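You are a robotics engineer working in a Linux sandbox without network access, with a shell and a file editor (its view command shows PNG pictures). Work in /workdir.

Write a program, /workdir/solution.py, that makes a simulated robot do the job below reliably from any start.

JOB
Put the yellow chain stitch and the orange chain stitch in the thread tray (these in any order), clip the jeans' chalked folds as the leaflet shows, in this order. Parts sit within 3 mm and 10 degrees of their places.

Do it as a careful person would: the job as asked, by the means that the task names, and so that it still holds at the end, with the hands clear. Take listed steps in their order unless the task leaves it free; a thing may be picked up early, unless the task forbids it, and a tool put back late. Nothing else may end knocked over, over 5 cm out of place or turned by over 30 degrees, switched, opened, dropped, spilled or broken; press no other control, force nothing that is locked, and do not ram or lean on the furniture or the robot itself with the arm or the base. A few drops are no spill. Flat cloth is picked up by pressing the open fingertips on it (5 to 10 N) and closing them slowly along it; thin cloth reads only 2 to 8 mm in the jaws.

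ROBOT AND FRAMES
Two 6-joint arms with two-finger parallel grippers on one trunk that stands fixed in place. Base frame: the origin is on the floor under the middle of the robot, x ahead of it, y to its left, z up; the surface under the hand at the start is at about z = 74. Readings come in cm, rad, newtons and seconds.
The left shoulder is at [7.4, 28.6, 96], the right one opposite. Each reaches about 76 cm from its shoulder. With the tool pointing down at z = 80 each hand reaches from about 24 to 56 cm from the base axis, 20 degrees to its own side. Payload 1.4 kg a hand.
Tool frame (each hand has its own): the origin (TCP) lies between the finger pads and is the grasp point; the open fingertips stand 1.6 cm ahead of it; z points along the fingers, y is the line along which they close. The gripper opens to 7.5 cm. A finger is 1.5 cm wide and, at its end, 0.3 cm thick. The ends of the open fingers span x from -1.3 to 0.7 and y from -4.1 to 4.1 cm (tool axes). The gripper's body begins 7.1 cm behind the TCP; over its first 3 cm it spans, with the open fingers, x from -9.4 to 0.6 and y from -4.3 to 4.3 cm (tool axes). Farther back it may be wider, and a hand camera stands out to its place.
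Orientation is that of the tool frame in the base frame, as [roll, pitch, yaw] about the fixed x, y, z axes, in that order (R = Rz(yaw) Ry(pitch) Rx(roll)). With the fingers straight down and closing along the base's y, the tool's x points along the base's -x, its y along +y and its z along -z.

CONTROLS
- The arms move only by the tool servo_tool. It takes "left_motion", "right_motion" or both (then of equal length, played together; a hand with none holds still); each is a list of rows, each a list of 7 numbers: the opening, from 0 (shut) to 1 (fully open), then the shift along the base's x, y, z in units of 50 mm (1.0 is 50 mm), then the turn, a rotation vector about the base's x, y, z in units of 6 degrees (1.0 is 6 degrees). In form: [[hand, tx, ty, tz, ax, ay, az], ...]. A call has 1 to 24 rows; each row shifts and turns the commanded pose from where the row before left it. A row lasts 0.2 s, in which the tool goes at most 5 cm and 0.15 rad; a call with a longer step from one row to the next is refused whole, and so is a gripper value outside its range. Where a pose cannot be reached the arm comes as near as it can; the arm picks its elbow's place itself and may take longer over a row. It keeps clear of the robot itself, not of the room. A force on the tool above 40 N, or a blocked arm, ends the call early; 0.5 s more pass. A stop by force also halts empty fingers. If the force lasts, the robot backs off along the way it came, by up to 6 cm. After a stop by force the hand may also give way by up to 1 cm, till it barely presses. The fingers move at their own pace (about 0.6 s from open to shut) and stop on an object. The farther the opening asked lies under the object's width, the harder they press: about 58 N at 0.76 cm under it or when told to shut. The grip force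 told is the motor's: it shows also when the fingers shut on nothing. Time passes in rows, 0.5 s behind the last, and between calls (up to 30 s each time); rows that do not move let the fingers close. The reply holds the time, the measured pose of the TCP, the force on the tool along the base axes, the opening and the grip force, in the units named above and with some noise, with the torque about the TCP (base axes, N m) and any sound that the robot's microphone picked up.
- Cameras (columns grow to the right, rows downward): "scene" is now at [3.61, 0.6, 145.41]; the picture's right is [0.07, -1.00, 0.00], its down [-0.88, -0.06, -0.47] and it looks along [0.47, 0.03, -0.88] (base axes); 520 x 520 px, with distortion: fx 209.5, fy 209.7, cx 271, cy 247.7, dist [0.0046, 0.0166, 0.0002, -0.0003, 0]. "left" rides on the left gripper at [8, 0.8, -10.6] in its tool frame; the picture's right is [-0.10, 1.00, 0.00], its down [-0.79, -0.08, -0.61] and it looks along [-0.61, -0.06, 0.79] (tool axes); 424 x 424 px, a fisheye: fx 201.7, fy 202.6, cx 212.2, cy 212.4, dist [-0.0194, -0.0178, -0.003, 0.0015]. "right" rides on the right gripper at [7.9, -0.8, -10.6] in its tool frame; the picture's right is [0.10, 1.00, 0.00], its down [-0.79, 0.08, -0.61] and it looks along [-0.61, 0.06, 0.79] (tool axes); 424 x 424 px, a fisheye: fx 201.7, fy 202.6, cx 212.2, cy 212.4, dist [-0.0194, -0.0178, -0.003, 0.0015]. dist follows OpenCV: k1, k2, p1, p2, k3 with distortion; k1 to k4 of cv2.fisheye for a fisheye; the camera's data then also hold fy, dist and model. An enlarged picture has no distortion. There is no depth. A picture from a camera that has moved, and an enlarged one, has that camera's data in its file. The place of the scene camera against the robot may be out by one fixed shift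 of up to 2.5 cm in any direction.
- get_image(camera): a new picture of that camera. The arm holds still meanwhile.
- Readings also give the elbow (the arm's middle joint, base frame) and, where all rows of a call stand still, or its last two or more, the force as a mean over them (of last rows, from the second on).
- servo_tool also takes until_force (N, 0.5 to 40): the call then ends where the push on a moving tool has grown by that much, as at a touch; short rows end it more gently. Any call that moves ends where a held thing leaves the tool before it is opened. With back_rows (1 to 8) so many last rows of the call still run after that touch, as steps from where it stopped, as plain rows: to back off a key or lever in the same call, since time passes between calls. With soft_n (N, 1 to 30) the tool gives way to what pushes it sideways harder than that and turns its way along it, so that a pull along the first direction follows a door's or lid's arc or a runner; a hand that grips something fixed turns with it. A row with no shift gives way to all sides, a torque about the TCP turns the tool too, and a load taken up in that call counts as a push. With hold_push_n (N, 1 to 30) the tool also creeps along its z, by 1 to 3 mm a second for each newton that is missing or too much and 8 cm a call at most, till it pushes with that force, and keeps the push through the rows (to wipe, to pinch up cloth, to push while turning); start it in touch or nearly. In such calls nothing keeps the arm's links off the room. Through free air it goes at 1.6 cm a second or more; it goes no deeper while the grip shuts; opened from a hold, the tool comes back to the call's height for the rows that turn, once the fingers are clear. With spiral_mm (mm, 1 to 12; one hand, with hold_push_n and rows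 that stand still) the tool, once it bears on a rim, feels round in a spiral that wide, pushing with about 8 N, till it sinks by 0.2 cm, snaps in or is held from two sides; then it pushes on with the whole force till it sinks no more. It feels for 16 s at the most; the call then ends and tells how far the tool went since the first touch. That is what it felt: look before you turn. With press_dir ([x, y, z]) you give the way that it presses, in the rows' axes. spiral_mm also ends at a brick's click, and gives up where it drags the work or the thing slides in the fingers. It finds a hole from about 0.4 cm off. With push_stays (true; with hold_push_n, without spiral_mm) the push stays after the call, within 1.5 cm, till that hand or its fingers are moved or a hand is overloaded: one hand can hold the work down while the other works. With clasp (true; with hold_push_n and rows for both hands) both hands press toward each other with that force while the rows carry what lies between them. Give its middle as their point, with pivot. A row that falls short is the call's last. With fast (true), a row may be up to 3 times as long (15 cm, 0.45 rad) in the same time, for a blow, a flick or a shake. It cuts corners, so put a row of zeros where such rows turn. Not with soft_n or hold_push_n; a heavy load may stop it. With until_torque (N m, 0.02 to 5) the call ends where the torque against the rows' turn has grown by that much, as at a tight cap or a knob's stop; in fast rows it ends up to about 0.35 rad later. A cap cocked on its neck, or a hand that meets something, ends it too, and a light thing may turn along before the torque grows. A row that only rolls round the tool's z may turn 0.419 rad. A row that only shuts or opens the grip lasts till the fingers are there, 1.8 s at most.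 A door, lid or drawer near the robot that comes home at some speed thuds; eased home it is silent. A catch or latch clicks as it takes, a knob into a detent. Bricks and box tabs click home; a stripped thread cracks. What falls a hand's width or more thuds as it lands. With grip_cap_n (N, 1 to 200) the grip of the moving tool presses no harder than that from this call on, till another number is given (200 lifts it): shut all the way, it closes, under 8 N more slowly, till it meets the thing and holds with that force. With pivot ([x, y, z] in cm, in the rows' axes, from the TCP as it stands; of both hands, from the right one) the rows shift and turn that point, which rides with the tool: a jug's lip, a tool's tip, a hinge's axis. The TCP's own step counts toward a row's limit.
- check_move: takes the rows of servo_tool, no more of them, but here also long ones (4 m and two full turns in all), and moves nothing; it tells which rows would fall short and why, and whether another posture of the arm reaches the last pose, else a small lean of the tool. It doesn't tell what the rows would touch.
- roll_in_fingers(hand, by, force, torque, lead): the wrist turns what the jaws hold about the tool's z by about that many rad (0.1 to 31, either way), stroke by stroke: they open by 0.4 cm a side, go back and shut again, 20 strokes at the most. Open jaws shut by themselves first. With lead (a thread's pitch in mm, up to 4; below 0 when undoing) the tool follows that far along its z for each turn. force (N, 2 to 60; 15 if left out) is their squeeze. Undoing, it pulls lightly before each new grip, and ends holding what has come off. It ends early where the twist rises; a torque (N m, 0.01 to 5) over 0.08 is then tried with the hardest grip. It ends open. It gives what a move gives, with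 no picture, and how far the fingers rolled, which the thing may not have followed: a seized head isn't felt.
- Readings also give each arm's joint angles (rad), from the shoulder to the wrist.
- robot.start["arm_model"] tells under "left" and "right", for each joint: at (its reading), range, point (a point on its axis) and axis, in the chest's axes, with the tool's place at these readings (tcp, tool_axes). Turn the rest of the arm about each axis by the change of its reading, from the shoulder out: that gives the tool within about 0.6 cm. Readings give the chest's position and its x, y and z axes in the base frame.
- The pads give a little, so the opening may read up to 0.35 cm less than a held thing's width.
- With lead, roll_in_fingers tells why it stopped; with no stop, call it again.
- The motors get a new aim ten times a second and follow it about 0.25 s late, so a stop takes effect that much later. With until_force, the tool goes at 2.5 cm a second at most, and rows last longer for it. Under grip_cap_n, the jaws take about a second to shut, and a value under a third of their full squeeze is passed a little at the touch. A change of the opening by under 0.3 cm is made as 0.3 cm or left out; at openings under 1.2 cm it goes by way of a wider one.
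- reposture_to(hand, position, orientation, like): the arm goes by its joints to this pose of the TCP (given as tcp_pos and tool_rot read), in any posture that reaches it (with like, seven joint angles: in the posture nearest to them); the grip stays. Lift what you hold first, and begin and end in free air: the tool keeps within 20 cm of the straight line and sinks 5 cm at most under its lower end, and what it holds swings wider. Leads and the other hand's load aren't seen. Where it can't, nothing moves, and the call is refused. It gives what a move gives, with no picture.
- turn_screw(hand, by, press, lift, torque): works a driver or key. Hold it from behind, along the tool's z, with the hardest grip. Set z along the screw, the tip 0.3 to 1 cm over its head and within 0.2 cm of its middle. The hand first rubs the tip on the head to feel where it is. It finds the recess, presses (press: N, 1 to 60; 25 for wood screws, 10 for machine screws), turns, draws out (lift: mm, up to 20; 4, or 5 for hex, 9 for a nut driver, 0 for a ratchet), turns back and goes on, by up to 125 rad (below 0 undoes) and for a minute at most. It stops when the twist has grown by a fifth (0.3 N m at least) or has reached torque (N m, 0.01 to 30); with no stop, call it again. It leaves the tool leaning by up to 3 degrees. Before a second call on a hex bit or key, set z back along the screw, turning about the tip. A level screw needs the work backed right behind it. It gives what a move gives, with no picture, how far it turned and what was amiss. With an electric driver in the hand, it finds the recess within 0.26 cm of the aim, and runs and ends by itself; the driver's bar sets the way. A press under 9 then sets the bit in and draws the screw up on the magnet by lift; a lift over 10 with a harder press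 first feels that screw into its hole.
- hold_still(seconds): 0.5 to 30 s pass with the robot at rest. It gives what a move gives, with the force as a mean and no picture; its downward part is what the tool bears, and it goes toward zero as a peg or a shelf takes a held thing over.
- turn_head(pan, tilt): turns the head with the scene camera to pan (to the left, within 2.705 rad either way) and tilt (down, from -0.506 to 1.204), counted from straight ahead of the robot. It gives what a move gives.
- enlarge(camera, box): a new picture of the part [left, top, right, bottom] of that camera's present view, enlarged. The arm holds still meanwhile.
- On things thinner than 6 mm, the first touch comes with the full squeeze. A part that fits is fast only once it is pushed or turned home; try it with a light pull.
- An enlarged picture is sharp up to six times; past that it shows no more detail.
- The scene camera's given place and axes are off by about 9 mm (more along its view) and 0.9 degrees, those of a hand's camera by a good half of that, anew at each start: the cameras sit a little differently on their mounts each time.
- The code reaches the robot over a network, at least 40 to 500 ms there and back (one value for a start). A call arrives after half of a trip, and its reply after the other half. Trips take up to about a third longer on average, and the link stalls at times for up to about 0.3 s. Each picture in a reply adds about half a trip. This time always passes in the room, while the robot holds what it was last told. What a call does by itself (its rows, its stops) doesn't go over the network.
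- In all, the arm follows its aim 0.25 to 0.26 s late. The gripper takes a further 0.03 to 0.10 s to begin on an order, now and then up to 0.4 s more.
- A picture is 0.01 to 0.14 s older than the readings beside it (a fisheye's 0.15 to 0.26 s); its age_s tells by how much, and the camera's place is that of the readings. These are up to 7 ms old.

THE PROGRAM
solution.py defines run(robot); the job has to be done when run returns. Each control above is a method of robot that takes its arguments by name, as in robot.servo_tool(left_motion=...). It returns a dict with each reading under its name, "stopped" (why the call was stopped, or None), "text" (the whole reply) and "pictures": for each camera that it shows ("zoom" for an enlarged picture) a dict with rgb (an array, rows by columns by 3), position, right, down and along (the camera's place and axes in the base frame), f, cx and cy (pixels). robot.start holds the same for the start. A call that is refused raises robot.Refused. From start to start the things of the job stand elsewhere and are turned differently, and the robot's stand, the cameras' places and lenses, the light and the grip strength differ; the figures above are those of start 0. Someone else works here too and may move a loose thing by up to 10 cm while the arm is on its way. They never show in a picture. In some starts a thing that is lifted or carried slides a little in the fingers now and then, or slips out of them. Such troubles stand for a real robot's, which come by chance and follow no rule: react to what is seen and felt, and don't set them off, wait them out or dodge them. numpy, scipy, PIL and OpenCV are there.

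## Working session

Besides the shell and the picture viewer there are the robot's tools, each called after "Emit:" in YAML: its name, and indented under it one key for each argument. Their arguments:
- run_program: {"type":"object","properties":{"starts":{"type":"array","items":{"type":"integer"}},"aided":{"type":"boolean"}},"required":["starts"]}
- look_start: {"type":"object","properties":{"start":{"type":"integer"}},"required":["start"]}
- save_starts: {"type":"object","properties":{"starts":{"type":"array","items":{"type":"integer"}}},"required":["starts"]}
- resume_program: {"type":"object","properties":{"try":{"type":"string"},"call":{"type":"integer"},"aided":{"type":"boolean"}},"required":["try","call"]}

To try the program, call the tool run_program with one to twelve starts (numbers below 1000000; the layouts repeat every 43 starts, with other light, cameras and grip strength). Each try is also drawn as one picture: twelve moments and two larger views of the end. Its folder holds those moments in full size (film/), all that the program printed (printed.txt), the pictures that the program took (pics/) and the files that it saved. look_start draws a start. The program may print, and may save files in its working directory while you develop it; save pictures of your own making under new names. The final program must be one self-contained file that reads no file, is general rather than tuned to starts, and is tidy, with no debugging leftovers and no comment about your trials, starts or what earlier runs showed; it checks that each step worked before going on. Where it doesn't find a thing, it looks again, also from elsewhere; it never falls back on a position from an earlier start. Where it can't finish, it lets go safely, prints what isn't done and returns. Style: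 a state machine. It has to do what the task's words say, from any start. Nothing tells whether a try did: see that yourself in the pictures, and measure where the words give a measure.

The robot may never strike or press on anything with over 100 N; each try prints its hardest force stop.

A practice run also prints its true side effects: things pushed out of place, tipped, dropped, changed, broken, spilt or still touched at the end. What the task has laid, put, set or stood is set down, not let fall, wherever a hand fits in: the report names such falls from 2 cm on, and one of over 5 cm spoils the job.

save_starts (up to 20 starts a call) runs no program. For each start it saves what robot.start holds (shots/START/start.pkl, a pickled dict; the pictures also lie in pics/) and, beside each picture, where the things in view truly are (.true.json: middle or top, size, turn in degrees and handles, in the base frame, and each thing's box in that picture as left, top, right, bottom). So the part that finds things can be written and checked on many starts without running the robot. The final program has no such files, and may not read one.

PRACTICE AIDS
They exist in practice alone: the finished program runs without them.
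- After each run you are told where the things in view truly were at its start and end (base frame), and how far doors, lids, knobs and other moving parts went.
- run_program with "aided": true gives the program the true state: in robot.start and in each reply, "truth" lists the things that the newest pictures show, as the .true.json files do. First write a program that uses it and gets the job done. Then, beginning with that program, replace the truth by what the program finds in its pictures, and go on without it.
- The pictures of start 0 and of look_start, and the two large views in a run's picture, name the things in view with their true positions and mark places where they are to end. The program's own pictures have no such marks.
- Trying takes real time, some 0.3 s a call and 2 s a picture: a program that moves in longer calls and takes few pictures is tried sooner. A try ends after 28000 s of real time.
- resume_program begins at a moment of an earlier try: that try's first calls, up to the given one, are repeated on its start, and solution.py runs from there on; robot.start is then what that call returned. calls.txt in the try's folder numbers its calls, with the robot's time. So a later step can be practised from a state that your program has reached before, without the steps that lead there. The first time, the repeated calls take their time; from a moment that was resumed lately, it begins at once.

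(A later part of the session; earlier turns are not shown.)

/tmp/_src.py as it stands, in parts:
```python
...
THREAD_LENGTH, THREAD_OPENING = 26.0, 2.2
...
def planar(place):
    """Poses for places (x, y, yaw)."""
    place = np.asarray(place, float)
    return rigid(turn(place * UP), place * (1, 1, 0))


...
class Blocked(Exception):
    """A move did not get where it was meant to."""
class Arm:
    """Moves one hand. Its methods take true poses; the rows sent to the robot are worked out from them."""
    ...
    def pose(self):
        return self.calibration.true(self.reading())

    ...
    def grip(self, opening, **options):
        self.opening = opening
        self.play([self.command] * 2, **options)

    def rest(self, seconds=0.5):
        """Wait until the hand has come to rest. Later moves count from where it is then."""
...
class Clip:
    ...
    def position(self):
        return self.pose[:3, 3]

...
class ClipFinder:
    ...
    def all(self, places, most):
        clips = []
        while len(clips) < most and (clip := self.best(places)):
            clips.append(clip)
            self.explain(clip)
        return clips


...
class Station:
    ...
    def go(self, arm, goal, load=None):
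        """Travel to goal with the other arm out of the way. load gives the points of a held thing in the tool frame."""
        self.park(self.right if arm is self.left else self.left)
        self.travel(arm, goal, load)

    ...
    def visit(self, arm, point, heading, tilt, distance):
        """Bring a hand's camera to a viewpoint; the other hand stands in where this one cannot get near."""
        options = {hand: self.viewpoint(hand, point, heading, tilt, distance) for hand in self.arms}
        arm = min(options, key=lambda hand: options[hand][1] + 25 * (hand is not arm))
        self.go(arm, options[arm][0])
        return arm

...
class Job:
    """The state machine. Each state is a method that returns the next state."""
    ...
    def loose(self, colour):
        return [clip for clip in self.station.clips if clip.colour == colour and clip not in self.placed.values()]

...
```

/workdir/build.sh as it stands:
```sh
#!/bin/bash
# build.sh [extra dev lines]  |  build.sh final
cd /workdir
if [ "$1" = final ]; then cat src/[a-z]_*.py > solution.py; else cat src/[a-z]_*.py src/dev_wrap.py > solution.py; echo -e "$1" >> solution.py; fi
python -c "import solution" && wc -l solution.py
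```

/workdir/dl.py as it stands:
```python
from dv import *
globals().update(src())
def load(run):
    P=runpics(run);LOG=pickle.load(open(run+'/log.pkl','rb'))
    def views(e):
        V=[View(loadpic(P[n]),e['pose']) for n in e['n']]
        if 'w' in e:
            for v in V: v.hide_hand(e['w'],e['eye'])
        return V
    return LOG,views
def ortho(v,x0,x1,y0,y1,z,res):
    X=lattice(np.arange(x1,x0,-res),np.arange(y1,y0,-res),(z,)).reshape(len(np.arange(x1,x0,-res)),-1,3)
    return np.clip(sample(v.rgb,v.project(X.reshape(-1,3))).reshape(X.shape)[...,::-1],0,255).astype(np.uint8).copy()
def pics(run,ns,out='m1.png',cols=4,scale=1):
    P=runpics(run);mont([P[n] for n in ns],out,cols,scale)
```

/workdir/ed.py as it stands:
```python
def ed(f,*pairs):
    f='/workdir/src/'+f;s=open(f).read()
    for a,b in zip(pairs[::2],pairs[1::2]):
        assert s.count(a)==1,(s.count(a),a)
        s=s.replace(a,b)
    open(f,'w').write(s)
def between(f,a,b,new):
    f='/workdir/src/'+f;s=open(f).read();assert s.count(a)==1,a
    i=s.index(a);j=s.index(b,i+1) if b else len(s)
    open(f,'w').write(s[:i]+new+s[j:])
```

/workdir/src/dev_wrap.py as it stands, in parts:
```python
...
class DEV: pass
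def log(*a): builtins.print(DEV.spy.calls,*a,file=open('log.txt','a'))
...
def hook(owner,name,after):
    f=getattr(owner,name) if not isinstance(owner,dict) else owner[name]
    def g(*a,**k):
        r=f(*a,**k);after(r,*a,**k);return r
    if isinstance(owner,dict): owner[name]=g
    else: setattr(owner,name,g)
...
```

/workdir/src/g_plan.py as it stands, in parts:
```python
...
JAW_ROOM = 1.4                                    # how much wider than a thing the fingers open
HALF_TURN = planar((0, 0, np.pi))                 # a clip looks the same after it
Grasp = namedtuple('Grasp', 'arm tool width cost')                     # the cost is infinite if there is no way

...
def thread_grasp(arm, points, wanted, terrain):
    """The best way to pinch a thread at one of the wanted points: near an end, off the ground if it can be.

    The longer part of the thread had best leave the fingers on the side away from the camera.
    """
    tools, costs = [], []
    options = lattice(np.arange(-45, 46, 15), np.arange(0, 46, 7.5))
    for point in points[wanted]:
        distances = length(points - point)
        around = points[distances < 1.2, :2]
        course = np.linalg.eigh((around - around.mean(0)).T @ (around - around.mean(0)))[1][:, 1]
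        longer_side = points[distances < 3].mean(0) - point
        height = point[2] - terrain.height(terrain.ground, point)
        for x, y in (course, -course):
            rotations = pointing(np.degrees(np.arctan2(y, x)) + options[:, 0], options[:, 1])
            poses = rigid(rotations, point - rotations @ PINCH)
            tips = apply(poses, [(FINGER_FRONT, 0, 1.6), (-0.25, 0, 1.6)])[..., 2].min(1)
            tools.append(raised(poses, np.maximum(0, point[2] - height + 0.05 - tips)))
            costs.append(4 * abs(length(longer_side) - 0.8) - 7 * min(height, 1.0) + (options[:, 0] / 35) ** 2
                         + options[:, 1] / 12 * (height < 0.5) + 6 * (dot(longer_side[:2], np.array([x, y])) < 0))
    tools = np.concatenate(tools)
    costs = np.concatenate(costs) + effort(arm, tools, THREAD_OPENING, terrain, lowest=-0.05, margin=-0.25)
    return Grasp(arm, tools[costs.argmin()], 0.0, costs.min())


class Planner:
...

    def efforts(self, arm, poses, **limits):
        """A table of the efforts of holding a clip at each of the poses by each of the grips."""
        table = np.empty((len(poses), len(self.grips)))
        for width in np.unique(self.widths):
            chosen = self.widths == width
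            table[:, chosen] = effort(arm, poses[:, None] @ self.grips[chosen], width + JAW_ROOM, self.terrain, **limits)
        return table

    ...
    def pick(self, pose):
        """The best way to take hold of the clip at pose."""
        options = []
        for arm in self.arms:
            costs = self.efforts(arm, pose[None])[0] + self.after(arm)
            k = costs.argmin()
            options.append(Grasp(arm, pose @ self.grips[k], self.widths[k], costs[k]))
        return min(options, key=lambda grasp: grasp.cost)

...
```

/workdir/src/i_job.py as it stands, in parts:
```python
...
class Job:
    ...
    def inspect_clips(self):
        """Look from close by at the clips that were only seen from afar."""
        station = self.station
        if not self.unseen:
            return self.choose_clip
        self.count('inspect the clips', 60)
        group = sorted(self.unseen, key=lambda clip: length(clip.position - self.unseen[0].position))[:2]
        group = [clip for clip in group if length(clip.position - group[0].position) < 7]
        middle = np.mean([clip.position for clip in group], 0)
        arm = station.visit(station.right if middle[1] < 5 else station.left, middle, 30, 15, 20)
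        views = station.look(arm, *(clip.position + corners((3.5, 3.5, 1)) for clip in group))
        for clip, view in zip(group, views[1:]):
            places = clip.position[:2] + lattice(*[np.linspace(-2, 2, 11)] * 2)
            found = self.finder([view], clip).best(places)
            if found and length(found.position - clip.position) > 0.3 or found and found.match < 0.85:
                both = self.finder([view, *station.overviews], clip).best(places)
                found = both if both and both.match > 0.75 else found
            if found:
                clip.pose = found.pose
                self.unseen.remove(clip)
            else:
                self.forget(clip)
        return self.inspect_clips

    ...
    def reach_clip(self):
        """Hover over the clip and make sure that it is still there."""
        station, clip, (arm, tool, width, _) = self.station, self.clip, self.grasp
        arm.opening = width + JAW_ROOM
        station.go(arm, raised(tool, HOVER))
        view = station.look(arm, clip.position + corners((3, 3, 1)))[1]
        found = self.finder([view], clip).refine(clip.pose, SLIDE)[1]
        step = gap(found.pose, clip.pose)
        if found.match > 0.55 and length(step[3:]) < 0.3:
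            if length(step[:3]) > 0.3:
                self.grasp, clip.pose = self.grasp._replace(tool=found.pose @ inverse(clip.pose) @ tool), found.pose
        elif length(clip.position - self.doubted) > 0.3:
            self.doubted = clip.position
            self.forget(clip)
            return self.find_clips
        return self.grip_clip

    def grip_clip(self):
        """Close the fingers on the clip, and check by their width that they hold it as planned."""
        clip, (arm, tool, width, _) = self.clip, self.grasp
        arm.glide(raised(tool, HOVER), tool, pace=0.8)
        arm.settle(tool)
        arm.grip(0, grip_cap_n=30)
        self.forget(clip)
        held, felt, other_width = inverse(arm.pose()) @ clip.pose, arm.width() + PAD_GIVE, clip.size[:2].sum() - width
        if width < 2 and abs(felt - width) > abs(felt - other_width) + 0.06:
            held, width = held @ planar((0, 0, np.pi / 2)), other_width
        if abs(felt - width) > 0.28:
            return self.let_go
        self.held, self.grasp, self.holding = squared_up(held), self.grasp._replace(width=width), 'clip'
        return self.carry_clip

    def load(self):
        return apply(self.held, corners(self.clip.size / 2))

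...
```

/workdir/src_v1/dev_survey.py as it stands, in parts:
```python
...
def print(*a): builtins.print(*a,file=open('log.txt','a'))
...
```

View /workdir/m1.png

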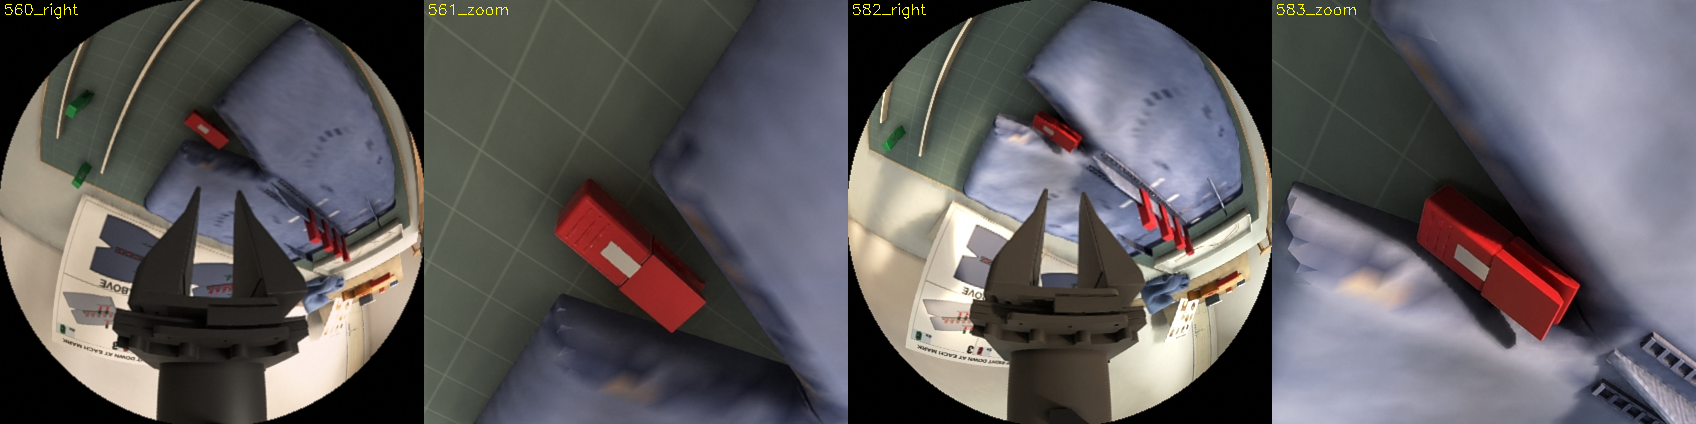

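```bash
cd /workdir && python - <<'E'
from ed import *
ed('g_plan.py',"""Grasp = namedtuple('Grasp', 'arm tool width cost')                     # the cost is infinite if there is no way""",
"""Grasp = namedtuple('Grasp', 'arm tool width room cost')                # the cost is infinite if there is no way""",
"Grasp(arm, tools[costs.argmin()], 0.0, costs.min())","Grasp(arm, tools[costs.argmin()], 0.0, THREAD_OPENING, costs.min())",
"def efforts(self, arm, poses, **limits):","def efforts(self, arm, poses, room=JAW_ROOM, **limits):",
"self.grips[chosen], width + JAW_ROOM,","self.grips[chosen], width + room,",
'''        """The best way to take hold of the clip at pose."""
        options = []
        for arm in self.arms:
            costs = self.efforts(arm, pose[None])[0] + self.after(arm)
            k = costs.argmin()
            options.append(Grasp(arm, pose @ self.grips[k], self.widths[k], costs[k]))
''','''        """The best way to take hold of the clip at pose. In a tight spot the fingers open less and brush past edges."""
        options = []
        for arm in self.arms:
            after = self.after(arm)
            for room, margin, penalty in ((JAW_ROOM, 0.25, 0), (JAW_ROOM / 2, -0.25, 15)):
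                costs = self.efforts(arm, pose[None], room, margin=margin)[0] + after + penalty
                k = costs.argmin()
                options.append(Grasp(arm, pose @ self.grips[k], self.widths[k], room, costs[k]))
''')
ed('i_job.py',"""station, clip, (arm, tool, width, _) = self.station, self.clip, self.grasp
        arm.opening = width + JAW_ROOM""","""station, clip, (arm, tool, width, room, _) = self.station, self.clip, self.grasp
        arm.opening = width + room""","clip, (arm, tool, width, _) = self.clip, self.grasp","clip, (arm, tool, width, *_) = self.clip, self.grasp",
"""        arm = station.visit(station.right if middle[1] < 5 else station.left, middle, 30, 15, 20)""",
"""        heading = (-50, 30, 80)[self.tries['find the clips'] % 3]          # another side after each new search
        arm = station.visit(station.right if middle[1] < 5 else station.left, middle, heading, 15, 20)""")
E
cat > t39.py <<'E'
import pickle,glob,numpy as np,os
from dl import *
for d in sorted(glob.glob('runs/02[2-7]_start*')):
    if not os.path.exists(d+'/log.pkl'): continue
    L=pickle.load(open(d+'/log.pkl','rb'))
    seen={};out=[]
    stop=min([e['call'] for e in L if e['state'] in('reach_clip',)]+[1e9])
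    for e in L:
        for t in e['truth'] or []:
            n=t['name']
            if 'stitch' in n or 'clip' in n and e['call']>stop: continue
            c=np.array(t['centre']);S=seen.setdefault(n,[])
            if all(np.linalg.norm(c-s)>.25 for s in S): S.append(c)
    bad={n:np.array(S).tolist() for n,S in seen.items() if len(S)>{'red fold clip':5,'green dart clip':4}.get(n,1)}
    print(d,len(seen),bad)
E
python t39.py | cut -c1-260
```

```text
Traceback (most recent call last):
  File "/workdir/t39.py", line 12, in <module>
    c=np.array(t['centre']);S=seen.setdefault(n,[])
               ~^^^^^^^^^^
KeyError: 'centre'
```

```bash
cd /workdir && sed -i "s/if 'stitch' in n or/if 'centre' not in t or 'stitch' in n or/" t39.py && python t39.py | cut -c1-260
```

```text
runs/022_start1 7 {}
runs/022_start2 7 {}
runs/022_start3 7 {}
runs/022_start6 7 {}
runs/023_start3 7 {}
runs/023_start43 7 {}
runs/023_start44 7 {}
runs/023_start45 7 {}
runs/023_start47 7 {}
runs/023_start48 7 {}
runs/023_start49 7 {}
runs/023_start50 7 {}
runs/023_start51 7 {}
runs/023_start52 7 {}
runs/023_start53 7 {}
runs/023_start54 7 {}
runs/024_start12 7 {'jeans on the padded form': [[50.5, 9.5, 77.2], [50.2, 9.5, 77.2]]}
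runs/024_start13 7 {}
runs/024_start14 7 {}
runs/024_start15 7 {}
runs/024_start16 7 {}
runs/024_start17 7 {}
runs/024_start43 7 {}
runs/024_start44 7 {}
runs/024_start52 7 {}
runs/024_start54 7 {}
runs/025_start12 7 {}
runs/025_start17 7 {}
runs/026_start12 7 {}
runs/026_start55 7 {}
runs/026_start56 7 {}
runs/026_start57 7 {}
runs/026_start58 7 {}
runs/026_start59 7 {}
runs/026_start60 7 {}
runs/026_start98 7 {}
runs/027_start43 7 {}
runs/027_start44 7 {}
runs/027_start45 7 {}
runs/027_start46 7 {}
runs/027_start47 7 {}
runs/027_start48 7 {}
runs/027_start49 7 {}
runs/027_start50 7 {}
```

```bash
cd /workdir && cat > /tmp/thr.py <<'E'
DEV.stop=lambda j,n:j.tries['get the threads into the tray']>25 or DEV.spy.calls>700 or len(j.placed)>=2 and not j.loose('red')[3:] and not DEV.pending and not any(c.position[1]>-22 for c in j.loose('red'))
DEV.verbose=False
def setup(job):
    rng=np.random.default_rng(int(abs(sum(DEV.spy.start['left_tcp_pos'])+sum(DEV.spy.start['right_tcp_pos']))*1000))
    DEV.rng=rng;DEV.pending={'tray','clip','crotch','t1','t2'}
    DEV.when={'t1':('pull_thread',rng.uniform(.3,1)),'t2':('lift_thread',rng.uniform(.2,1))};log('plan',DEV.when)
DEV.setup=setup
_play=Arm.play
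def play(arm,c,**k):
    j=DEV.job
    for key,(state,share) in DEV.when.items():
        if key in DEV.pending and DEV.state==state and len(c)>8 and j.holding=='thread' and (key=='t1' or j.tries['lay the threads']>2):
            DEV.pending.discard(key)
            n=max(2,int(len(c)*share));_play(arm,list(c[:n])+[c[n-1]])
            log('  DROP thread at',arm.pose()[:3,3])
            arm.opening=2.5;_play(arm,[arm.command]*8);arm.opening=0;_play(arm,[arm.command]*4);arm.rest()
            raise Blocked('injected')
    return _play(arm,c,**k)
Arm.play=play
def after_pinch(r,j):
    if 'tray' in DEV.pending:
        DEV.pending.discard('tray');j.station.tray=j.station.tray@planar(DEV.rng.uniform(-1,1,3)*(7,3,.2)+(0,3,0));log('  FAKE tray',j.station.tray[:3,3])
hook(Job,'pull_thread',after_pinch)
def after_choose(r,j):
    if 'clip' in DEV.pending and j.grasp and j.clip:
        DEV.pending.discard('clip');d=planar((DEV.rng.choice([-2.5,2.5,1.2]),DEV.rng.uniform(-3,0),0));j.clip.pose=d@j.clip.pose;j.grasp=j.grasp._replace(tool=d@j.grasp.tool);log('  FAKE clip',j.clip.position)
hook(Job,'choose_clip',after_choose)
_carry=Job.carry_clip
def carry_clip(j):
    if 'crotch' in DEV.pending:
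        DEV.pending.discard('crotch');arm=j.grasp.arm;T=arm.pose();T[:3,3]=(DEV.rng.uniform(1.5,3),DEV.rng.uniform(-18,-14),84.5)
        j.station.go(arm,T,j.load());log('  DROP at',(arm.pose()@j.held)[:3,3])
        arm.grip(2.5);arm.rest();arm.grip(0);raise Blocked('injected')
    return _carry(j)
Job.carry_clip=carry_clip
E
./build.sh "$(cat /tmp/thr.py)"
```

```text
1862 solution.py
```

Emit:
run_program:
  starts: [86,87,88,89,90,91,92,93]
  aided: true

```text
start 86: the program ran to its end; ended at 812 s after 428 calls; force stops 0; side effects: ti yellow on the floor; ti orange on the floor; ti board is still touched; ti clip00 is still touched; picture: runs/028_start86/film.png
truly, at the start (base frame, cm): yellow chain stitch middle [39.1, 11.1, 77.5]; tray top [40.5, 36.0, 75.3], turned 0.0 degrees; red fold clip middle [30.5, -19.0, 77.2], turned 0.0 degrees; red fold clip middle [35.5, -19.0, 77.2], turned 0.0 degrees; red fold clip middle [40.5, -19.0, 77.2], turned 0.0 degrees; red fold clip middle [45.5, -19.0, 77.2], turned 0.0 degrees; red fold clip middle [50.5, -19.0, 77.2], turned 0.0 degrees; green dart clip middle [36.1, -32.9, 74.6], turned 22.0 degrees; green dart clip middle [27.4, -29.3, 76.7], turned 57.0 degrees; green dart clip middle [37.9, -23.7, 76.7], turned -175.0 degrees; green dart clip middle [39.3, -34.8, 75.8], turned -157.0 degrees; jeans on the padded form middle [40.5, 4.5, 77.2], turned -90.0 degrees; unpicking board middle [40.5, 6.0, 75.0], turned -90.0 degrees; thread tray middle [40.5, 36.0, 76.0], turned 0.0 degrees
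truly, at the end (base frame, cm): red fold clip middle [37.3, -14.6, 75.5], turned 141.0 degrees; red fold clip middle [40.5, 18.0, 80.0], turned -90.0 degrees; red fold clip middle [40.5, 5.4, 80.0], turned 90.0 degrees; red fold clip middle [40.5, 13.9, 80.0], turned 90.0 degrees; red fold clip middle [40.5, 9.7, 80.0], turned 90.0 degrees; green dart clip middle [36.1, -32.9, 74.6], turned 22.0 degrees; green dart clip middle [27.4, -29.3, 76.7], turned 57.0 degrees; green dart clip middle [37.9, -23.7, 76.7], turned -175.0 degrees; jeans on the padded form middle [40.5, 4.5, 77.2], turned -90.0 degrees; unpicking board middle [40.5, 6.0, 75.0], turned -90.0 degrees
Not done: no red clip sits right at the mark at x = 0.0, y = -4.8 cm.
Not done: no green clip sits right at the mark at x = 7.8, y = 12.2 cm.
Not done: no green clip sits right at the mark at x = 7.8, y = 7.3 cm.
Not done: no green clip sits right at the mark at x = -7.8, y = 12.2 cm.
Not done: no green clip sits right at the mark at x = -7.8, y = 7.3 cm.

start 87: the program ran to its end; ended at 614 s after 393 calls; force stops 0; side effects: ti clip01 is still touched; picture: runs/028_start87/film.png
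truly, at the start (base frame, cm): tray top [50.5, 21.0, 75.3], turned 0.0 degrees; red fold clip middle [40.5, -34.0, 77.2], turned 0.0 degrees; red fold clip middle [45.5, -34.0, 77.2], turned 0.0 degrees; red fold clip middle [50.5, -34.0, 77.2], turned 0.0 degrees; red fold clip middle [55.5, -34.0, 77.2], turned 0.0 degrees; red fold clip middle [60.5, -34.0, 77.2], turned 0.0 degrees; green dart clip middle [46.8, -48.7, 75.8], turned -22.0 degrees; green dart clip middle [52.9, -38.4, 76.7], turned 166.0 degrees; green dart clip middle [41.1, -50.4, 75.8], turned -2.0 degrees; green dart clip middle [59.8, -47.9, 74.6], turned -53.0 degrees; jeans on the padded form middle [50.5, -10.5, 77.2], turned -90.0 degrees; unpicking board middle [50.5, -9.0, 75.0], turned -90.0 degrees; thread tray middle [50.5, 21.0, 76.0], turned 0.0 degrees
truly, at the end (base frame, cm): yellow chain stitch middle [53.8, 19.7, 75.7]; tray top [50.4, 22.0, 75.3], turned 0.0 degrees; orange chain stitch middle [51.0, 22.3, 75.4]; red fold clip middle [50.5, 3.1, 80.0], turned 90.0 degrees; red fold clip middle [51.2, -29.7, 75.5], turned -45.0 degrees; red fold clip middle [50.5, -1.0, 80.0], turned 90.0 degrees; red fold clip middle [50.5, -5.3, 80.0], turned 90.0 degrees; red fold clip middle [50.5, -9.5, 80.0], turned 90.0 degrees; green dart clip middle [46.8, -48.7, 75.8], turned -22.0 degrees; green dart clip middle [52.9, -38.4, 76.7], turned 166.0 degrees; green dart clip middle [41.1, -50.4, 75.8], turned -2.0 degrees; green dart clip middle [59.8, -47.9, 74.6], turned -53.0 degrees; jeans on the padded form middle [50.5, -10.5, 77.2], turned -90.0 degrees; unpicking board middle [50.5, -9.0, 75.0], turned -90.0 degrees; taking-in leaflet middle [85.3, -13.2, 87.3], turned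 -85.0 degrees; thread tray middle [50.4, 22.0, 76.0], turned 0.0 degrees
Not done: no red clip sits right at the mark at x = 0.0, y = -4.8 cm.
Not done: no green clip sits right at the mark at x = 7.8, y = 12.2 cm.
Not done: no green clip sits right at the mark at x = 7.8, y = 7.3 cm.
Not done: no green clip sits right at the mark at x = -7.8, y = 12.2 cm.
Not done: no green clip sits right at the mark at x = -7.8, y = 7.3 cm.

start 88: the program ran to its end; ended at 657 s after 368 calls; force stops 0; side effects: ti clip03 is still touched; picture: runs/028_start88/film.png
truly, at the start (base frame, cm): tray top [45.5, 26.0, 75.3], turned 0.0 degrees; red fold clip middle [35.5, -29.0, 77.2], turned 0.0 degrees; red fold clip middle [40.5, -29.0, 77.2], turned 0.0 degrees; red fold clip middle [45.5, -29.0, 77.2], turned 0.0 degrees; red fold clip middle [50.5, -29.0, 77.2], turned 0.0 degrees; red fold clip middle [55.5, -29.0, 77.2], turned 0.0 degrees; green dart clip middle [34.4, -42.1, 75.8], turned -72.0 degrees; green dart clip middle [44.2, -50.4, 75.8], turned -91.0 degrees; green dart clip middle [40.1, -48.8, 75.8], turned 152.0 degrees; green dart clip middle [47.9, -42.9, 74.6], turned 176.0 degrees; jeans on the padded form middle [45.5, -5.5, 77.2], turned -90.0 degrees; unpicking board middle [45.5, -4.0, 75.0], turned -90.0 degrees; thread tray middle [45.5, 26.0, 76.0], turned 0.0 degrees
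truly, at the end (base frame, cm): yellow chain stitch middle [51.1, 27.8, 75.4]; tray top [45.8, 26.1, 75.3], turned 1.0 degrees; orange chain stitch middle [39.8, 25.7, 75.4]; red fold clip middle [45.5, -4.5, 80.0], turned 90.0 degrees; red fold clip middle [45.5, -0.3, 80.0], turned 90.0 degrees; red fold clip middle [45.5, 8.1, 80.0], turned 90.0 degrees; red fold clip middle [45.2, -23.0, 75.5], turned -34.0 degrees; red fold clip middle [45.5, 4.0, 80.0], turned 90.0 degrees; green dart clip middle [34.4, -42.1, 75.8], turned -72.0 degrees; green dart clip middle [44.2, -50.4, 75.8], turned -91.0 degrees; green dart clip middle [40.1, -48.8, 75.8], turned 152.0 degrees; jeans on the padded form middle [45.5, -5.5, 77.2], turned -90.0 degrees; unpicking board middle [45.5, -4.0, 75.0], turned -90.0 degrees; thread tray middle [45.8, 26.1, 76.0], turned 1.0 degrees; taking-in leaflet middle [75.4, 3.1, 87.3], turned -92.0 degrees
Not done: no red clip sits right at the mark at x = 0.0, y = -4.8 cm.
Not done: no green clip sits right at the mark at x = 7.8, y = 12.2 cm.
Not done: no green clip sits right at the mark at x = 7.8, y = 7.3 cm.
Not done: no green clip sits right at the mark at x = -7.8, y = 12.2 cm.
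Not done: no green clip sits right at the mark at x = -7.8, y = 7.3 cm.

start 89: the program ran to its end; ended at 823 s after 437 calls; force stops 0; side effects: ti clip01 is still touched; ti board is still touched; picture: runs/028_start89/film.png
truly, at the start (base frame, cm): tray top [45.5, 31.0, 75.3], turned 0.0 degrees; red fold clip middle [35.5, -24.0, 77.2], turned 0.0 degrees; red fold clip middle [40.5, -24.0, 77.2], turned 0.0 degrees; red fold clip middle [45.5, -24.0, 77.2], turned 0.0 degrees; red fold clip middle [50.5, -24.0, 77.2], turned 0.0 degrees; red fold clip middle [55.5, -24.0, 77.2], turned 0.0 degrees; green dart clip middle [30.5, -30.5, 76.7], turned -110.0 degrees; green dart clip middle [55.6, -28.2, 76.7], turned 43.0 degrees; green dart clip middle [30.3, -35.8, 76.7], turned -18.0 degrees; green dart clip middle [33.9, -28.4, 76.7], turned -52.0 degrees; jeans on the padded form middle [45.5, -0.5, 77.2], turned -90.0 degrees; unpicking board middle [45.5, 1.0, 75.0], turned -90.0 degrees; thread tray middle [45.5, 31.0, 76.0], turned 0.0 degrees
truly, at the end (base frame, cm): yellow chain stitch middle [46.9, 31.8, 75.4]; tray top [46.4, 32.4, 75.3], turned 3.0 degrees; orange chain stitch middle [41.9, 32.4, 75.4]; red fold clip middle [45.5, 0.5, 80.0], turned 90.0 degrees; red fold clip middle [45.8, -15.6, 75.7], turned -148.0 degrees; red fold clip middle [45.5, 4.8, 80.0], turned 90.0 degrees; red fold clip middle [45.5, 8.9, 80.0], turned 90.0 degrees; red fold clip middle [45.5, 13.0, 80.0], turned 90.0 degrees; green dart clip middle [30.5, -30.5, 76.7], turned -110.0 degrees; green dart clip middle [30.3, -35.8, 76.7], turned -18.0 degrees; green dart clip middle [33.9, -28.4, 76.7], turned -52.0 degrees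; jeans on the padded form middle [45.5, -0.5, 77.2], turned -90.0 degrees; unpicking board middle [45.5, 1.0, 75.0], turned -90.0 degrees; thread tray middle [46.4, 32.4, 76.0], turned 3.0 degrees; taking-in leaflet middle [79.2, 0.9, 87.3], turned -102.0 degrees
Not done: no red clip sits right at the mark at x = 0.0, y = -4.8 cm.
Not done: no green clip sits right at the mark at x = 7.8, y = 12.2 cm.
Not done: no green clip sits right at the mark at x = 7.8, y = 7.3 cm.
Not done: no green clip sits right at the mark at x = -7.8, y = 12.2 cm.
Not done: no green clip sits right at the mark at x = -7.8, y = 7.3 cm.

start 90: the program ran to its end; ended at 529 s after 309 calls; force stops 0; side effects: none; picture: runs/028_start90/film.png
truly, at the start (base frame, cm): tray top [50.5, 26.0, 75.3], turned 0.0 degrees; red fold clip middle [40.5, -29.0, 77.2], turned 0.0 degrees; red fold clip middle [45.5, -29.0, 77.2], turned 0.0 degrees; red fold clip middle [50.5, -29.0, 77.2], turned 0.0 degrees; red fold clip middle [55.5, -29.0, 77.2], turned 0.0 degrees; red fold clip middle [60.5, -29.0, 77.2], turned 0.0 degrees; green dart clip middle [57.4, -39.3, 76.7], turned 180.0 degrees; green dart clip middle [39.8, -37.9, 76.7], turned 113.0 degrees; green dart clip middle [53.8, -32.0, 76.7], turned -170.0 degrees; green dart clip middle [55.6, -43.7, 75.8], turned -133.0 degrees; jeans on the padded form middle [50.5, -5.5, 77.2], turned -90.0 degrees; unpicking board middle [50.5, -4.0, 75.0], turned -90.0 degrees; thread tray middle [50.5, 26.0, 76.0], turned 0.0 degrees
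truly, at the end (base frame, cm): yellow chain stitch middle [56.6, 28.9, 75.4]; tray top [50.4, 27.6, 75.3], turned 0.0 degrees; orange chain stitch middle [57.1, 28.1, 75.7]; red fold clip middle [40.5, -29.0, 77.2], turned 0.0 degrees; red fold clip middle [45.5, -29.0, 77.2], turned 0.0 degrees; red fold clip middle [50.5, -29.0, 77.2], turned 0.0 degrees; red fold clip middle [55.5, -29.0, 77.2], turned 0.0 degrees; red fold clip middle [60.5, -29.0, 77.2], turned 0.0 degrees; green dart clip middle [57.4, -39.3, 76.7], turned 180.0 degrees; green dart clip middle [39.8, -37.9, 76.7], turned 113.0 degrees; green dart clip middle [53.8, -32.0, 76.7], turned -170.0 degrees; green dart clip middle [55.6, -43.7, 75.8], turned -133.0 degrees; thread tray middle [50.4, 27.6, 76.0], turned 0.0 degrees; jeans on the padded form middle [50.5, -5.5, 77.2], turned -90.0 degrees; unpicking board middle [50.5, -4.0, 75.0], turned -90.0 degrees; taking-in leaflet middle [86.0, 4.1, 87.3], turned -99.0 degrees
Not done: the chain stitches are not both in the thread tray.
Not done: no red clip sits right at the mark at x = 0.0, y = 12.0 cm.
Not done: no red clip sits right at the mark at x = 0.0, y = 7.8 cm.
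Not done: no red clip sits right at the mark at x = 0.0, y = 3.6 cm.
Not done: no red clip sits right at the mark at x = 0.0, y = -0.6 cm.
Not done: no red clip sits right at the mark at x = 0.0, y = -4.8 cm.
Not done: no green clip sits right at the mark at x = 7.8, y = 12.2 cm.
Not done: no green clip sits right at the mark at x = 7.8, y = 7.3 cm.
Not done: no green clip sits right at the mark at x = -7.8, y = 12.2 cm.
Not done: no green clip sits right at the mark at x = -7.8, y = 7.3 cm.

start 91: the program ran to its end; ended at 637 s after 422 calls; force stops 0; side effects: none; picture: runs/028_start91/film.png
truly, at the start (base frame, cm): tray top [45.5, 21.0, 75.3], turned 0.0 degrees; red fold clip middle [35.5, -34.0, 77.2], turned 0.0 degrees; red fold clip middle [40.5, -34.0, 77.2], turned 0.0 degrees; red fold clip middle [45.5, -34.0, 77.2], turned 0.0 degrees; red fold clip middle [50.5, -34.0, 77.2], turned 0.0 degrees; red fold clip middle [55.5, -34.0, 77.2], turned 0.0 degrees; green dart clip middle [33.4, -43.8, 76.7], turned -9.0 degrees; green dart clip middle [57.6, -39.5, 76.7], turned -166.0 degrees; green dart clip middle [52.2, -44.5, 76.7], turned 118.0 degrees; green dart clip middle [52.2, -53.4, 75.8], turned 45.0 degrees; jeans on the padded form middle [45.5, -10.5, 77.2], turned -90.0 degrees; unpicking board middle [45.5, -9.0, 75.0], turned -90.0 degrees; thread tray middle [45.5, 21.0, 76.0], turned 0.0 degrees
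truly, at the end (base frame, cm): yellow chain stitch middle [45.9, 20.3, 75.4]; tray top [46.3, 20.6, 75.3], turned -1.0 degrees; orange chain stitch middle [44.4, 20.2, 75.4]; red fold clip middle [45.5, -9.5, 80.0], turned 90.0 degrees; red fold clip middle [45.5, -1.1, 80.0], turned 90.0 degrees; red fold clip middle [45.2, -26.4, 75.5], turned 127.0 degrees; red fold clip middle [45.5, 3.0, 80.0], turned 90.0 degrees; red fold clip middle [45.5, -5.3, 80.0], turned 90.0 degrees; green dart clip middle [33.4, -43.8, 76.7], turned -9.0 degrees; green dart clip middle [57.6, -39.5, 76.7], turned -166.0 degrees; green dart clip middle [52.2, -44.5, 76.7], turned 118.0 degrees; green dart clip middle [52.2, -53.4, 75.8], turned 45.0 degrees; thread tray middle [46.3, 20.6, 76.0], turned -1.0 degrees; jeans on the padded form middle [45.5, -10.5, 77.2], turned -90.0 degrees
Not done: no red clip sits right at the mark at x = 0.0, y = -4.8 cm.
Not done: no green clip sits right at the mark at x = 7.8, y = 12.2 cm.
Not done: no green clip sits right at the mark at x = 7.8, y = 7.3 cm.
Not done: no green clip sits right at the mark at x = -7.8, y = 12.2 cm.
Not done: no green clip sits right at the mark at x = -7.8, y = 7.3 cm.

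start 92: the program ran to its end; ended at 757 s after 445 calls; force stops 0; side effects: ti clip04 is still touched; picture: runs/028_start92/film.png
truly, at the start (base frame, cm): yellow chain stitch middle [34.1, -3.9, 77.5]; tray top [35.5, 21.0, 75.3], turned 0.0 degrees; orange chain stitch middle [36.9, -3.9, 77.5]; red fold clip middle [25.5, -34.0, 77.2], turned 0.0 degrees; red fold clip middle [30.5, -34.0, 77.2], turned 0.0 degrees; red fold clip middle [35.5, -34.0, 77.2], turned 0.0 degrees; red fold clip middle [40.5, -34.0, 77.2], turned 0.0 degrees; red fold clip middle [45.5, -34.0, 77.2], turned 0.0 degrees; green dart clip middle [21.4, -42.8, 76.7], turned 14.0 degrees; green dart clip middle [33.9, -48.6, 74.6], turned 66.0 degrees; green dart clip middle [48.5, -36.6, 76.7], turned 65.0 degrees; green dart clip middle [38.3, -38.8, 76.7], turned -10.0 degrees; jeans on the padded form middle [35.5, -10.5, 77.2], turned -90.0 degrees; unpicking board middle [35.5, -9.0, 75.0], turned -90.0 degrees; thread tray middle [35.5, 21.0, 76.0], turned 0.0 degrees; taking-in leaflet middle [66.2, -15.9, 87.3], turned -92.0 degrees
truly, at the end (base frame, cm): yellow chain stitch middle [31.2, 20.4, 75.4]; tray top [35.6, 20.6, 75.3], turned 0.0 degrees; orange chain stitch middle [36.2, 22.3, 75.4]; red fold clip middle [35.5, -9.5, 80.0], turned 90.0 degrees; red fold clip middle [35.5, -5.3, 80.0], turned 90.0 degrees; red fold clip middle [35.6, -1.1, 80.0], turned 90.0 degrees; red fold clip middle [35.6, 3.0, 80.0], turned 90.0 degrees; red fold clip middle [40.4, -30.1, 75.5], turned -6.0 degrees; green dart clip middle [21.4, -42.8, 76.7], turned 14.0 degrees; green dart clip middle [33.9, -48.6, 74.6], turned 66.0 degrees; green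 dart clip middle [48.5, -36.6, 76.7], turned 65.0 degrees; green dart clip middle [38.3, -38.8, 76.7], turned -10.0 degrees; jeans on the padded form middle [35.5, -10.5, 77.2], turned -90.0 degrees; unpicking board middle [35.5, -9.0, 75.0], turned -90.0 degrees; taking-in leaflet middle [66.2, -15.9, 87.3], turned -92.0 degrees; thread tray middle [35.6, 20.6, 76.0], turned 0.0 degrees
Not done: no red clip sits right at the mark at x = 0.0, y = -4.8 cm.
Not done: no green clip sits right at the mark at x = 7.8, y = 12.2 cm.
Not done: no green clip sits right at the mark at x = 7.8, y = 7.3 cm.
Not done: no green clip sits right at the mark at x = -7.8, y = 12.2 cm.
Not done: no green clip sits right at the mark at x = -7.8, y = 7.3 cm.

start 93: the program ran to its end; ended at 562 s after 359 calls; force stops 0; side effects: none; picture: runs/028_start93/film.png
truly, at the start (base frame, cm): tray top [45.5, 31.0, 75.3], turned 0.0 degrees; red fold clip middle [35.5, -24.0, 77.2], turned 0.0 degrees; red fold clip middle [40.5, -24.0, 77.2], turned 0.0 degrees; red fold clip middle [45.5, -24.0, 77.2], turned 0.0 degrees; red fold clip middle [50.5, -24.0, 77.2], turned 0.0 degrees; red fold clip middle [55.5, -24.0, 77.2], turned 0.0 degrees; green dart clip middle [46.5, -27.6, 76.7], turned -147.0 degrees; green dart clip middle [43.8, -35.3, 76.7], turned -44.0 degrees; green dart clip middle [56.7, -33.0, 76.7], turned -20.0 degrees; green dart clip middle [54.9, -43.3, 75.8], turned 172.0 degrees; jeans on the padded form middle [45.5, -0.5, 77.2], turned -90.0 degrees; unpicking board middle [45.5, 1.0, 75.0], turned -90.0 degrees; thread tray middle [45.5, 31.0, 76.0], turned 0.0 degrees
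truly, at the end (base frame, cm): yellow chain stitch middle [50.6, 31.8, 75.0]; tray top [45.1, 38.4, 75.2], turned 0.0 degrees; orange chain stitch middle [52.8, 27.8, 75.0]; red fold clip middle [35.5, -24.0, 77.2], turned 0.0 degrees; red fold clip middle [40.5, -24.0, 77.2], turned 0.0 degrees; red fold clip middle [45.5, -24.0, 77.2], turned 0.0 degrees; red fold clip middle [50.5, -24.0, 77.2], turned 0.0 degrees; red fold clip middle [55.5, -24.0, 77.2], turned 0.0 degrees; green dart clip middle [46.5, -27.6, 76.7], turned -147.0 degrees; green dart clip middle [43.8, -35.3, 76.7], turned -44.0 degrees; green dart clip middle [56.7, -33.0, 76.7], turned -20.0 degrees; green dart clip middle [54.9, -43.3, 75.8], turned 172.0 degrees; jeans on the padded form middle [45.5, -0.5, 77.2], turned -90.0 degrees; unpicking board middle [45.5, 1.0, 75.0], turned -90.0 degrees; thread tray middle [45.1, 38.5, 75.9], turned 0.0 degrees; taking-in leaflet middle [80.2, -1.6, 87.3], turned -104.0 degrees
Not done: the chain stitches are not both in the thread tray.
Not done: no red clip sits right at the mark at x = 0.0, y = 12.0 cm.
Not done: no red clip sits right at the mark at x = 0.0, y = 7.8 cm.
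Not done: no red clip sits right at the mark at x = 0.0, y = 3.6 cm.
Not done: no red clip sits right at the mark at x = 0.0, y = -0.6 cm.
Not done: no red clip sits right at the mark at x = 0.0, y = -4.8 cm.
Not done: no green clip sits right at the mark at x = 7.8, y = 12.2 cm.
Not done: no green clip sits right at the mark at x = 7.8, y = 7.3 cm.
Not done: no green clip sits right at the mark at x = -7.8, y = 12.2 cm.
Not done: no green clip sits right at the mark at x = -7.8, y = 7.3 cm.
```

```bash
cd /workdir && for s in 86 93; do echo "=== $s"; grep -v " look \|overview" runs/028_start$s/log.txt | awk '/find_clips/{exit} {print}' | cut -c1-210 | sed -n 4,75p; done
```

```text
=== 86
8   board True tries 1 [40.5  6.   0. ] scene at [-36.8   -5.93 144.85]
47 find_thread t=78
52   strands n59 out59 [-3.4 11.3 75.2]..[-1.  16.6 78.4] n55 out55 [ 1.  11.3 75.2]..[ 3.3 16.5 78.4]
52 reach_thread t=85
56   grasp left [-3.12 16.36 77.15] h-83 t38 w 0.0 cost -3.6 cpu 0.3
56 pinch_thread t=91
58   grip 0 -> 0.0 [-3.12 16.33 77.16] h-83 t38
58 pull_thread t=95
60   DROP thread at [-0.69 34.23 80.38]
63   EXC Blocked('injected')
63 recover t=108
63 lift_thread t=108
67 lay_thread t=119
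70   grip 3.2 -> 3.19 [-8.38 31.16 77.3 ] h0 t5
71 find_thread t=135
76   strands n100 out64 [-1.9 16.8 75. ]..[ 1.5 29.6 77.1] n54 out54 [ 1.  11.3 75.2]..[ 3.3 16.5 78.4]
76 reach_thread t=141
81   grasp left [ 3.1  16.27 77.18] h-96 t30 w 0.0 cost -2.9 cpu 0.3
81 pinch_thread t=148
84   grip 0 -> 0.0 [ 2.99 16.3  77.11] h-96 t30
84 pull_thread t=153
86   FAKE tray [ 5.53 30.75  0.  ]
86 lift_thread t=162
90   tray [ 5.53 30.75  0.95]
90 lay_thread t=174
93   grip 3.2 -> 3.19 [-2.77 30.49 77.4 ] h1 t5
94 find_thread t=189
99   tray [ 0.7  29.65  0.43]
99   strands n192 out71 [-1.9 16.8 75. ]..[13.7 29.7 77.1]
99 reach_thread t=195
104   grasp left [-0.52 23.11 77.66] h54 t7 w 0.0 cost -5.6 cpu 0.5
104 pinch_thread t=207
107   grip 0 -> 0.0 [-0.54 23.21 78.62] h54 t8
107 lift_thread t=213
108   DROP thread at [-2.13 25.92 90.47]
111   EXC Blocked('injected')
111 recover t=222
111 lift_thread t=222
115 lay_thread t=232
118   grip 3.2 -> 3.19 [ 9.31 29.77 77.47] h0 t6
119 find_thread t=247
124   strands n217 out2 [-4.5 24.3 75.4]..[13.8 30.  77.1]
124 reach_thread t=254
129   grasp left [13.25 25.52 77.87] h27 t38 w 0.0 cost 3.2 cpu 0.2
129 find_thread t=264
135   strands n219 out2 [-4.5 24.2 75.4]..[13.9 30.  77.1]
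135 reach_thread t=274
140   grasp left [13.25 25.52 77.87] h28 t38 w 0.0 cost 3.2 cpu 0.2
140 find_thread t=285
146   strands n223 out2 [-4.5 24.3 75.4]..[13.8 30.  77.1]
146 reach_thread t=295
151   grasp left [13.24 25.51 77.87] h27 t38 w 0.0 cost 3.1 cpu 0.2
151 find_thread t=306
157   strands n222 out2 [-4.5 24.3 75.4]..[13.8 30.  77.1]
157 reach_thread t=316
161   grasp left [13.75 25.78 78.07] h-107 t-0 w 0.0 cost -1.6 cpu 0.3
161 pinch_thread t=323
163   grip 0 -> 0.23 [13.75 25.78 78.09] h-108 t-0
163 lift_thread t=328
168 lay_thread t=341
171    !! None ["left hand out of reach, approached as far as the arm can: row 1 (row 1: the arm can't take that pose from this posture; short by 0.0 cm and 0.052 rad)"]
171   grip 3.2 -> 3.19 [-7.05 29.78 78.88] h2 t8
172 find_thread t=358
177   strands n170 out170 [-15.5  10.6  75. ]..[-8.5 21.4 77.8]
177 reach_thread t=364
181   grasp left [-8.63 16.62 76.71] h-100 t38 w 0.0 cost -4.5 cpu 2.1
181 find_thread t=371
183    !! None ['heard: thud, thud']
186   strands
186 find_thread t=378
191   tray [-4.87 42.54  1.42]
191   strands
=== 93
8   board True tries 1 [45.5  1.   0. ] scene at [-40.23  -0.04 144.12]
47 find_thread t=72
52   strands n58 out58 [-3.2 11.3 75.2]..[-1.  16.5 78.4] n54 out54 [ 1.  11.3 75.2]..[ 3.3 16.5 78.4]
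52 reach_thread t=78
56   grasp left [-3.06 16.25 77.24] h-89 t30 w 0.0 cost -3.7 cpu 0.3
56 pinch_thread t=83
58   grip 0 -> 0.0 [-3.11 16.21 77.08] h-90 t30
58 pull_thread t=87
59   DROP thread at [-1.84 26.26 80.4 ]
62   EXC Blocked('injected')
62 recover t=96
62 lift_thread t=96
66 lay_thread t=108
69   grip 3.2 -> 3.19 [-8.42 31.13 77.23] h0 t5
70 find_thread t=122
75   strands n129 out116 [-4.2 11.3 75. ]..[-0.8 25.2 78.4] n57 out57 [ 1.  11.3 75.2]..[ 3.4 16.4 78.4]
75 reach_thread t=129
79   grasp left [-3.1  24.56 78.06] h-35 t7 w 0.0 cost -5.8 cpu 0.4
79 pinch_thread t=135
83   grip 0 -> 0.23 [-2.98 24.61 77.6 ] h-34 t8
83 pull_thread t=141
84   FAKE tray [ 4.64 31.35  0.  ]
84 lift_thread t=146
88   tray [ 4.64 31.35  0.99]
88 lay_thread t=158
91   grip 3.2 -> 3.23 [-3.52 31.31 77.82] h1 t6
92 find_thread t=172
97   tray [-1.   22.01  0.23]
97   strands n64 out56 [ 1.  11.3 76.3]..[ 3.2 17.1 78.4]
97 reach_thread t=179
101   grasp left [ 3.03 16.35 78.06] h-94 t7 w 0.0 cost -4.8 cpu 0.3
101 pinch_thread t=183
104   grip 0 -> 0.0 [ 3.13 16.39 77.3 ] h-94 t8
104 pull_thread t=188
106 lift_thread t=196
107   DROP thread at [ 2.95 27.99 96.97]
110   EXC Blocked('injected')
110 recover t=207
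110 lift_thread t=207
115 lay_thread t=220
118   grip 3.2 -> 3.19 [-9.26 22.03 77.25] h0 t5
119 find_thread t=236
124   strands n126 out34 [ 3.6 23.1 75. ]..[ 9.4 29.4 77.1]
124 reach_thread t=242
128   grasp left [ 6.74 28.25 78.04] h-66 t15 w 0.0 cost -5.8 cpu 1.2
128 find_thread t=247
133   strands n130 out37 [ 3.2 23.1 75. ]..[ 9.6 29.6 77.1]
133 reach_thread t=253
138   grasp left [ 6.82 28.21 78.04] h-67 t15 w 0.0 cost -5.9 cpu 1.3
138 find_thread t=259
143   strands n136 out42 [ 2.5 23.1 75. ]..[ 9.6 29.8 77.1]
143 reach_thread t=265
147   grasp left [ 6.84 28.2  78.04] h-69 t15 w 0.0 cost -5.9 cpu 1.3
147 find_thread t=270
152   strands n135 out43 [ 2.5 23.1 75. ]..[ 9.6 29.8 77.1]
152 reach_thread t=276
157   grasp left [ 6.75 28.25 78.04] h-69 t15 w 0.0 cost -5.9 cpu 1.4
157 find_thread t=282
162   strands n93 out93 [-0.4 30.3 75. ]..[15.5 31.  75. ] n164 out70 [ 2.5 23.1 75. ]..[ 9.7 30.4 77.1]
162 reach_thread t=288
166   grasp left [ 6.84 27.8  78.07] h-68 t-0 w 0.0 cost -5.7 cpu 1.4
166 find_thread t=292
171   strands n128 out37 [ 3.1 23.1 75. ]..[ 9.6 29.6 77.1]
171 reach_thread t=298
175   grasp left [ 6.83 28.2  78.04] h-69 t15 w 0.0 cost -5.9 cpu 1.2
175 find_thread t=303
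180   strands n131 out42 [ 2.5 23.1 75. ]..[ 9.6 29.8 77.1]
180 reach_thread t=308
185   grasp left [ 6.73 28.25 78.04] h-69 t15 w 0.0 cost -5.9 cpu 1.3
185 find_thread t=315
190   strands n126 out37 [ 3.3 23.1 75. ]..[ 9.6 29.6 77.1]
190 reach_thread t=320
```

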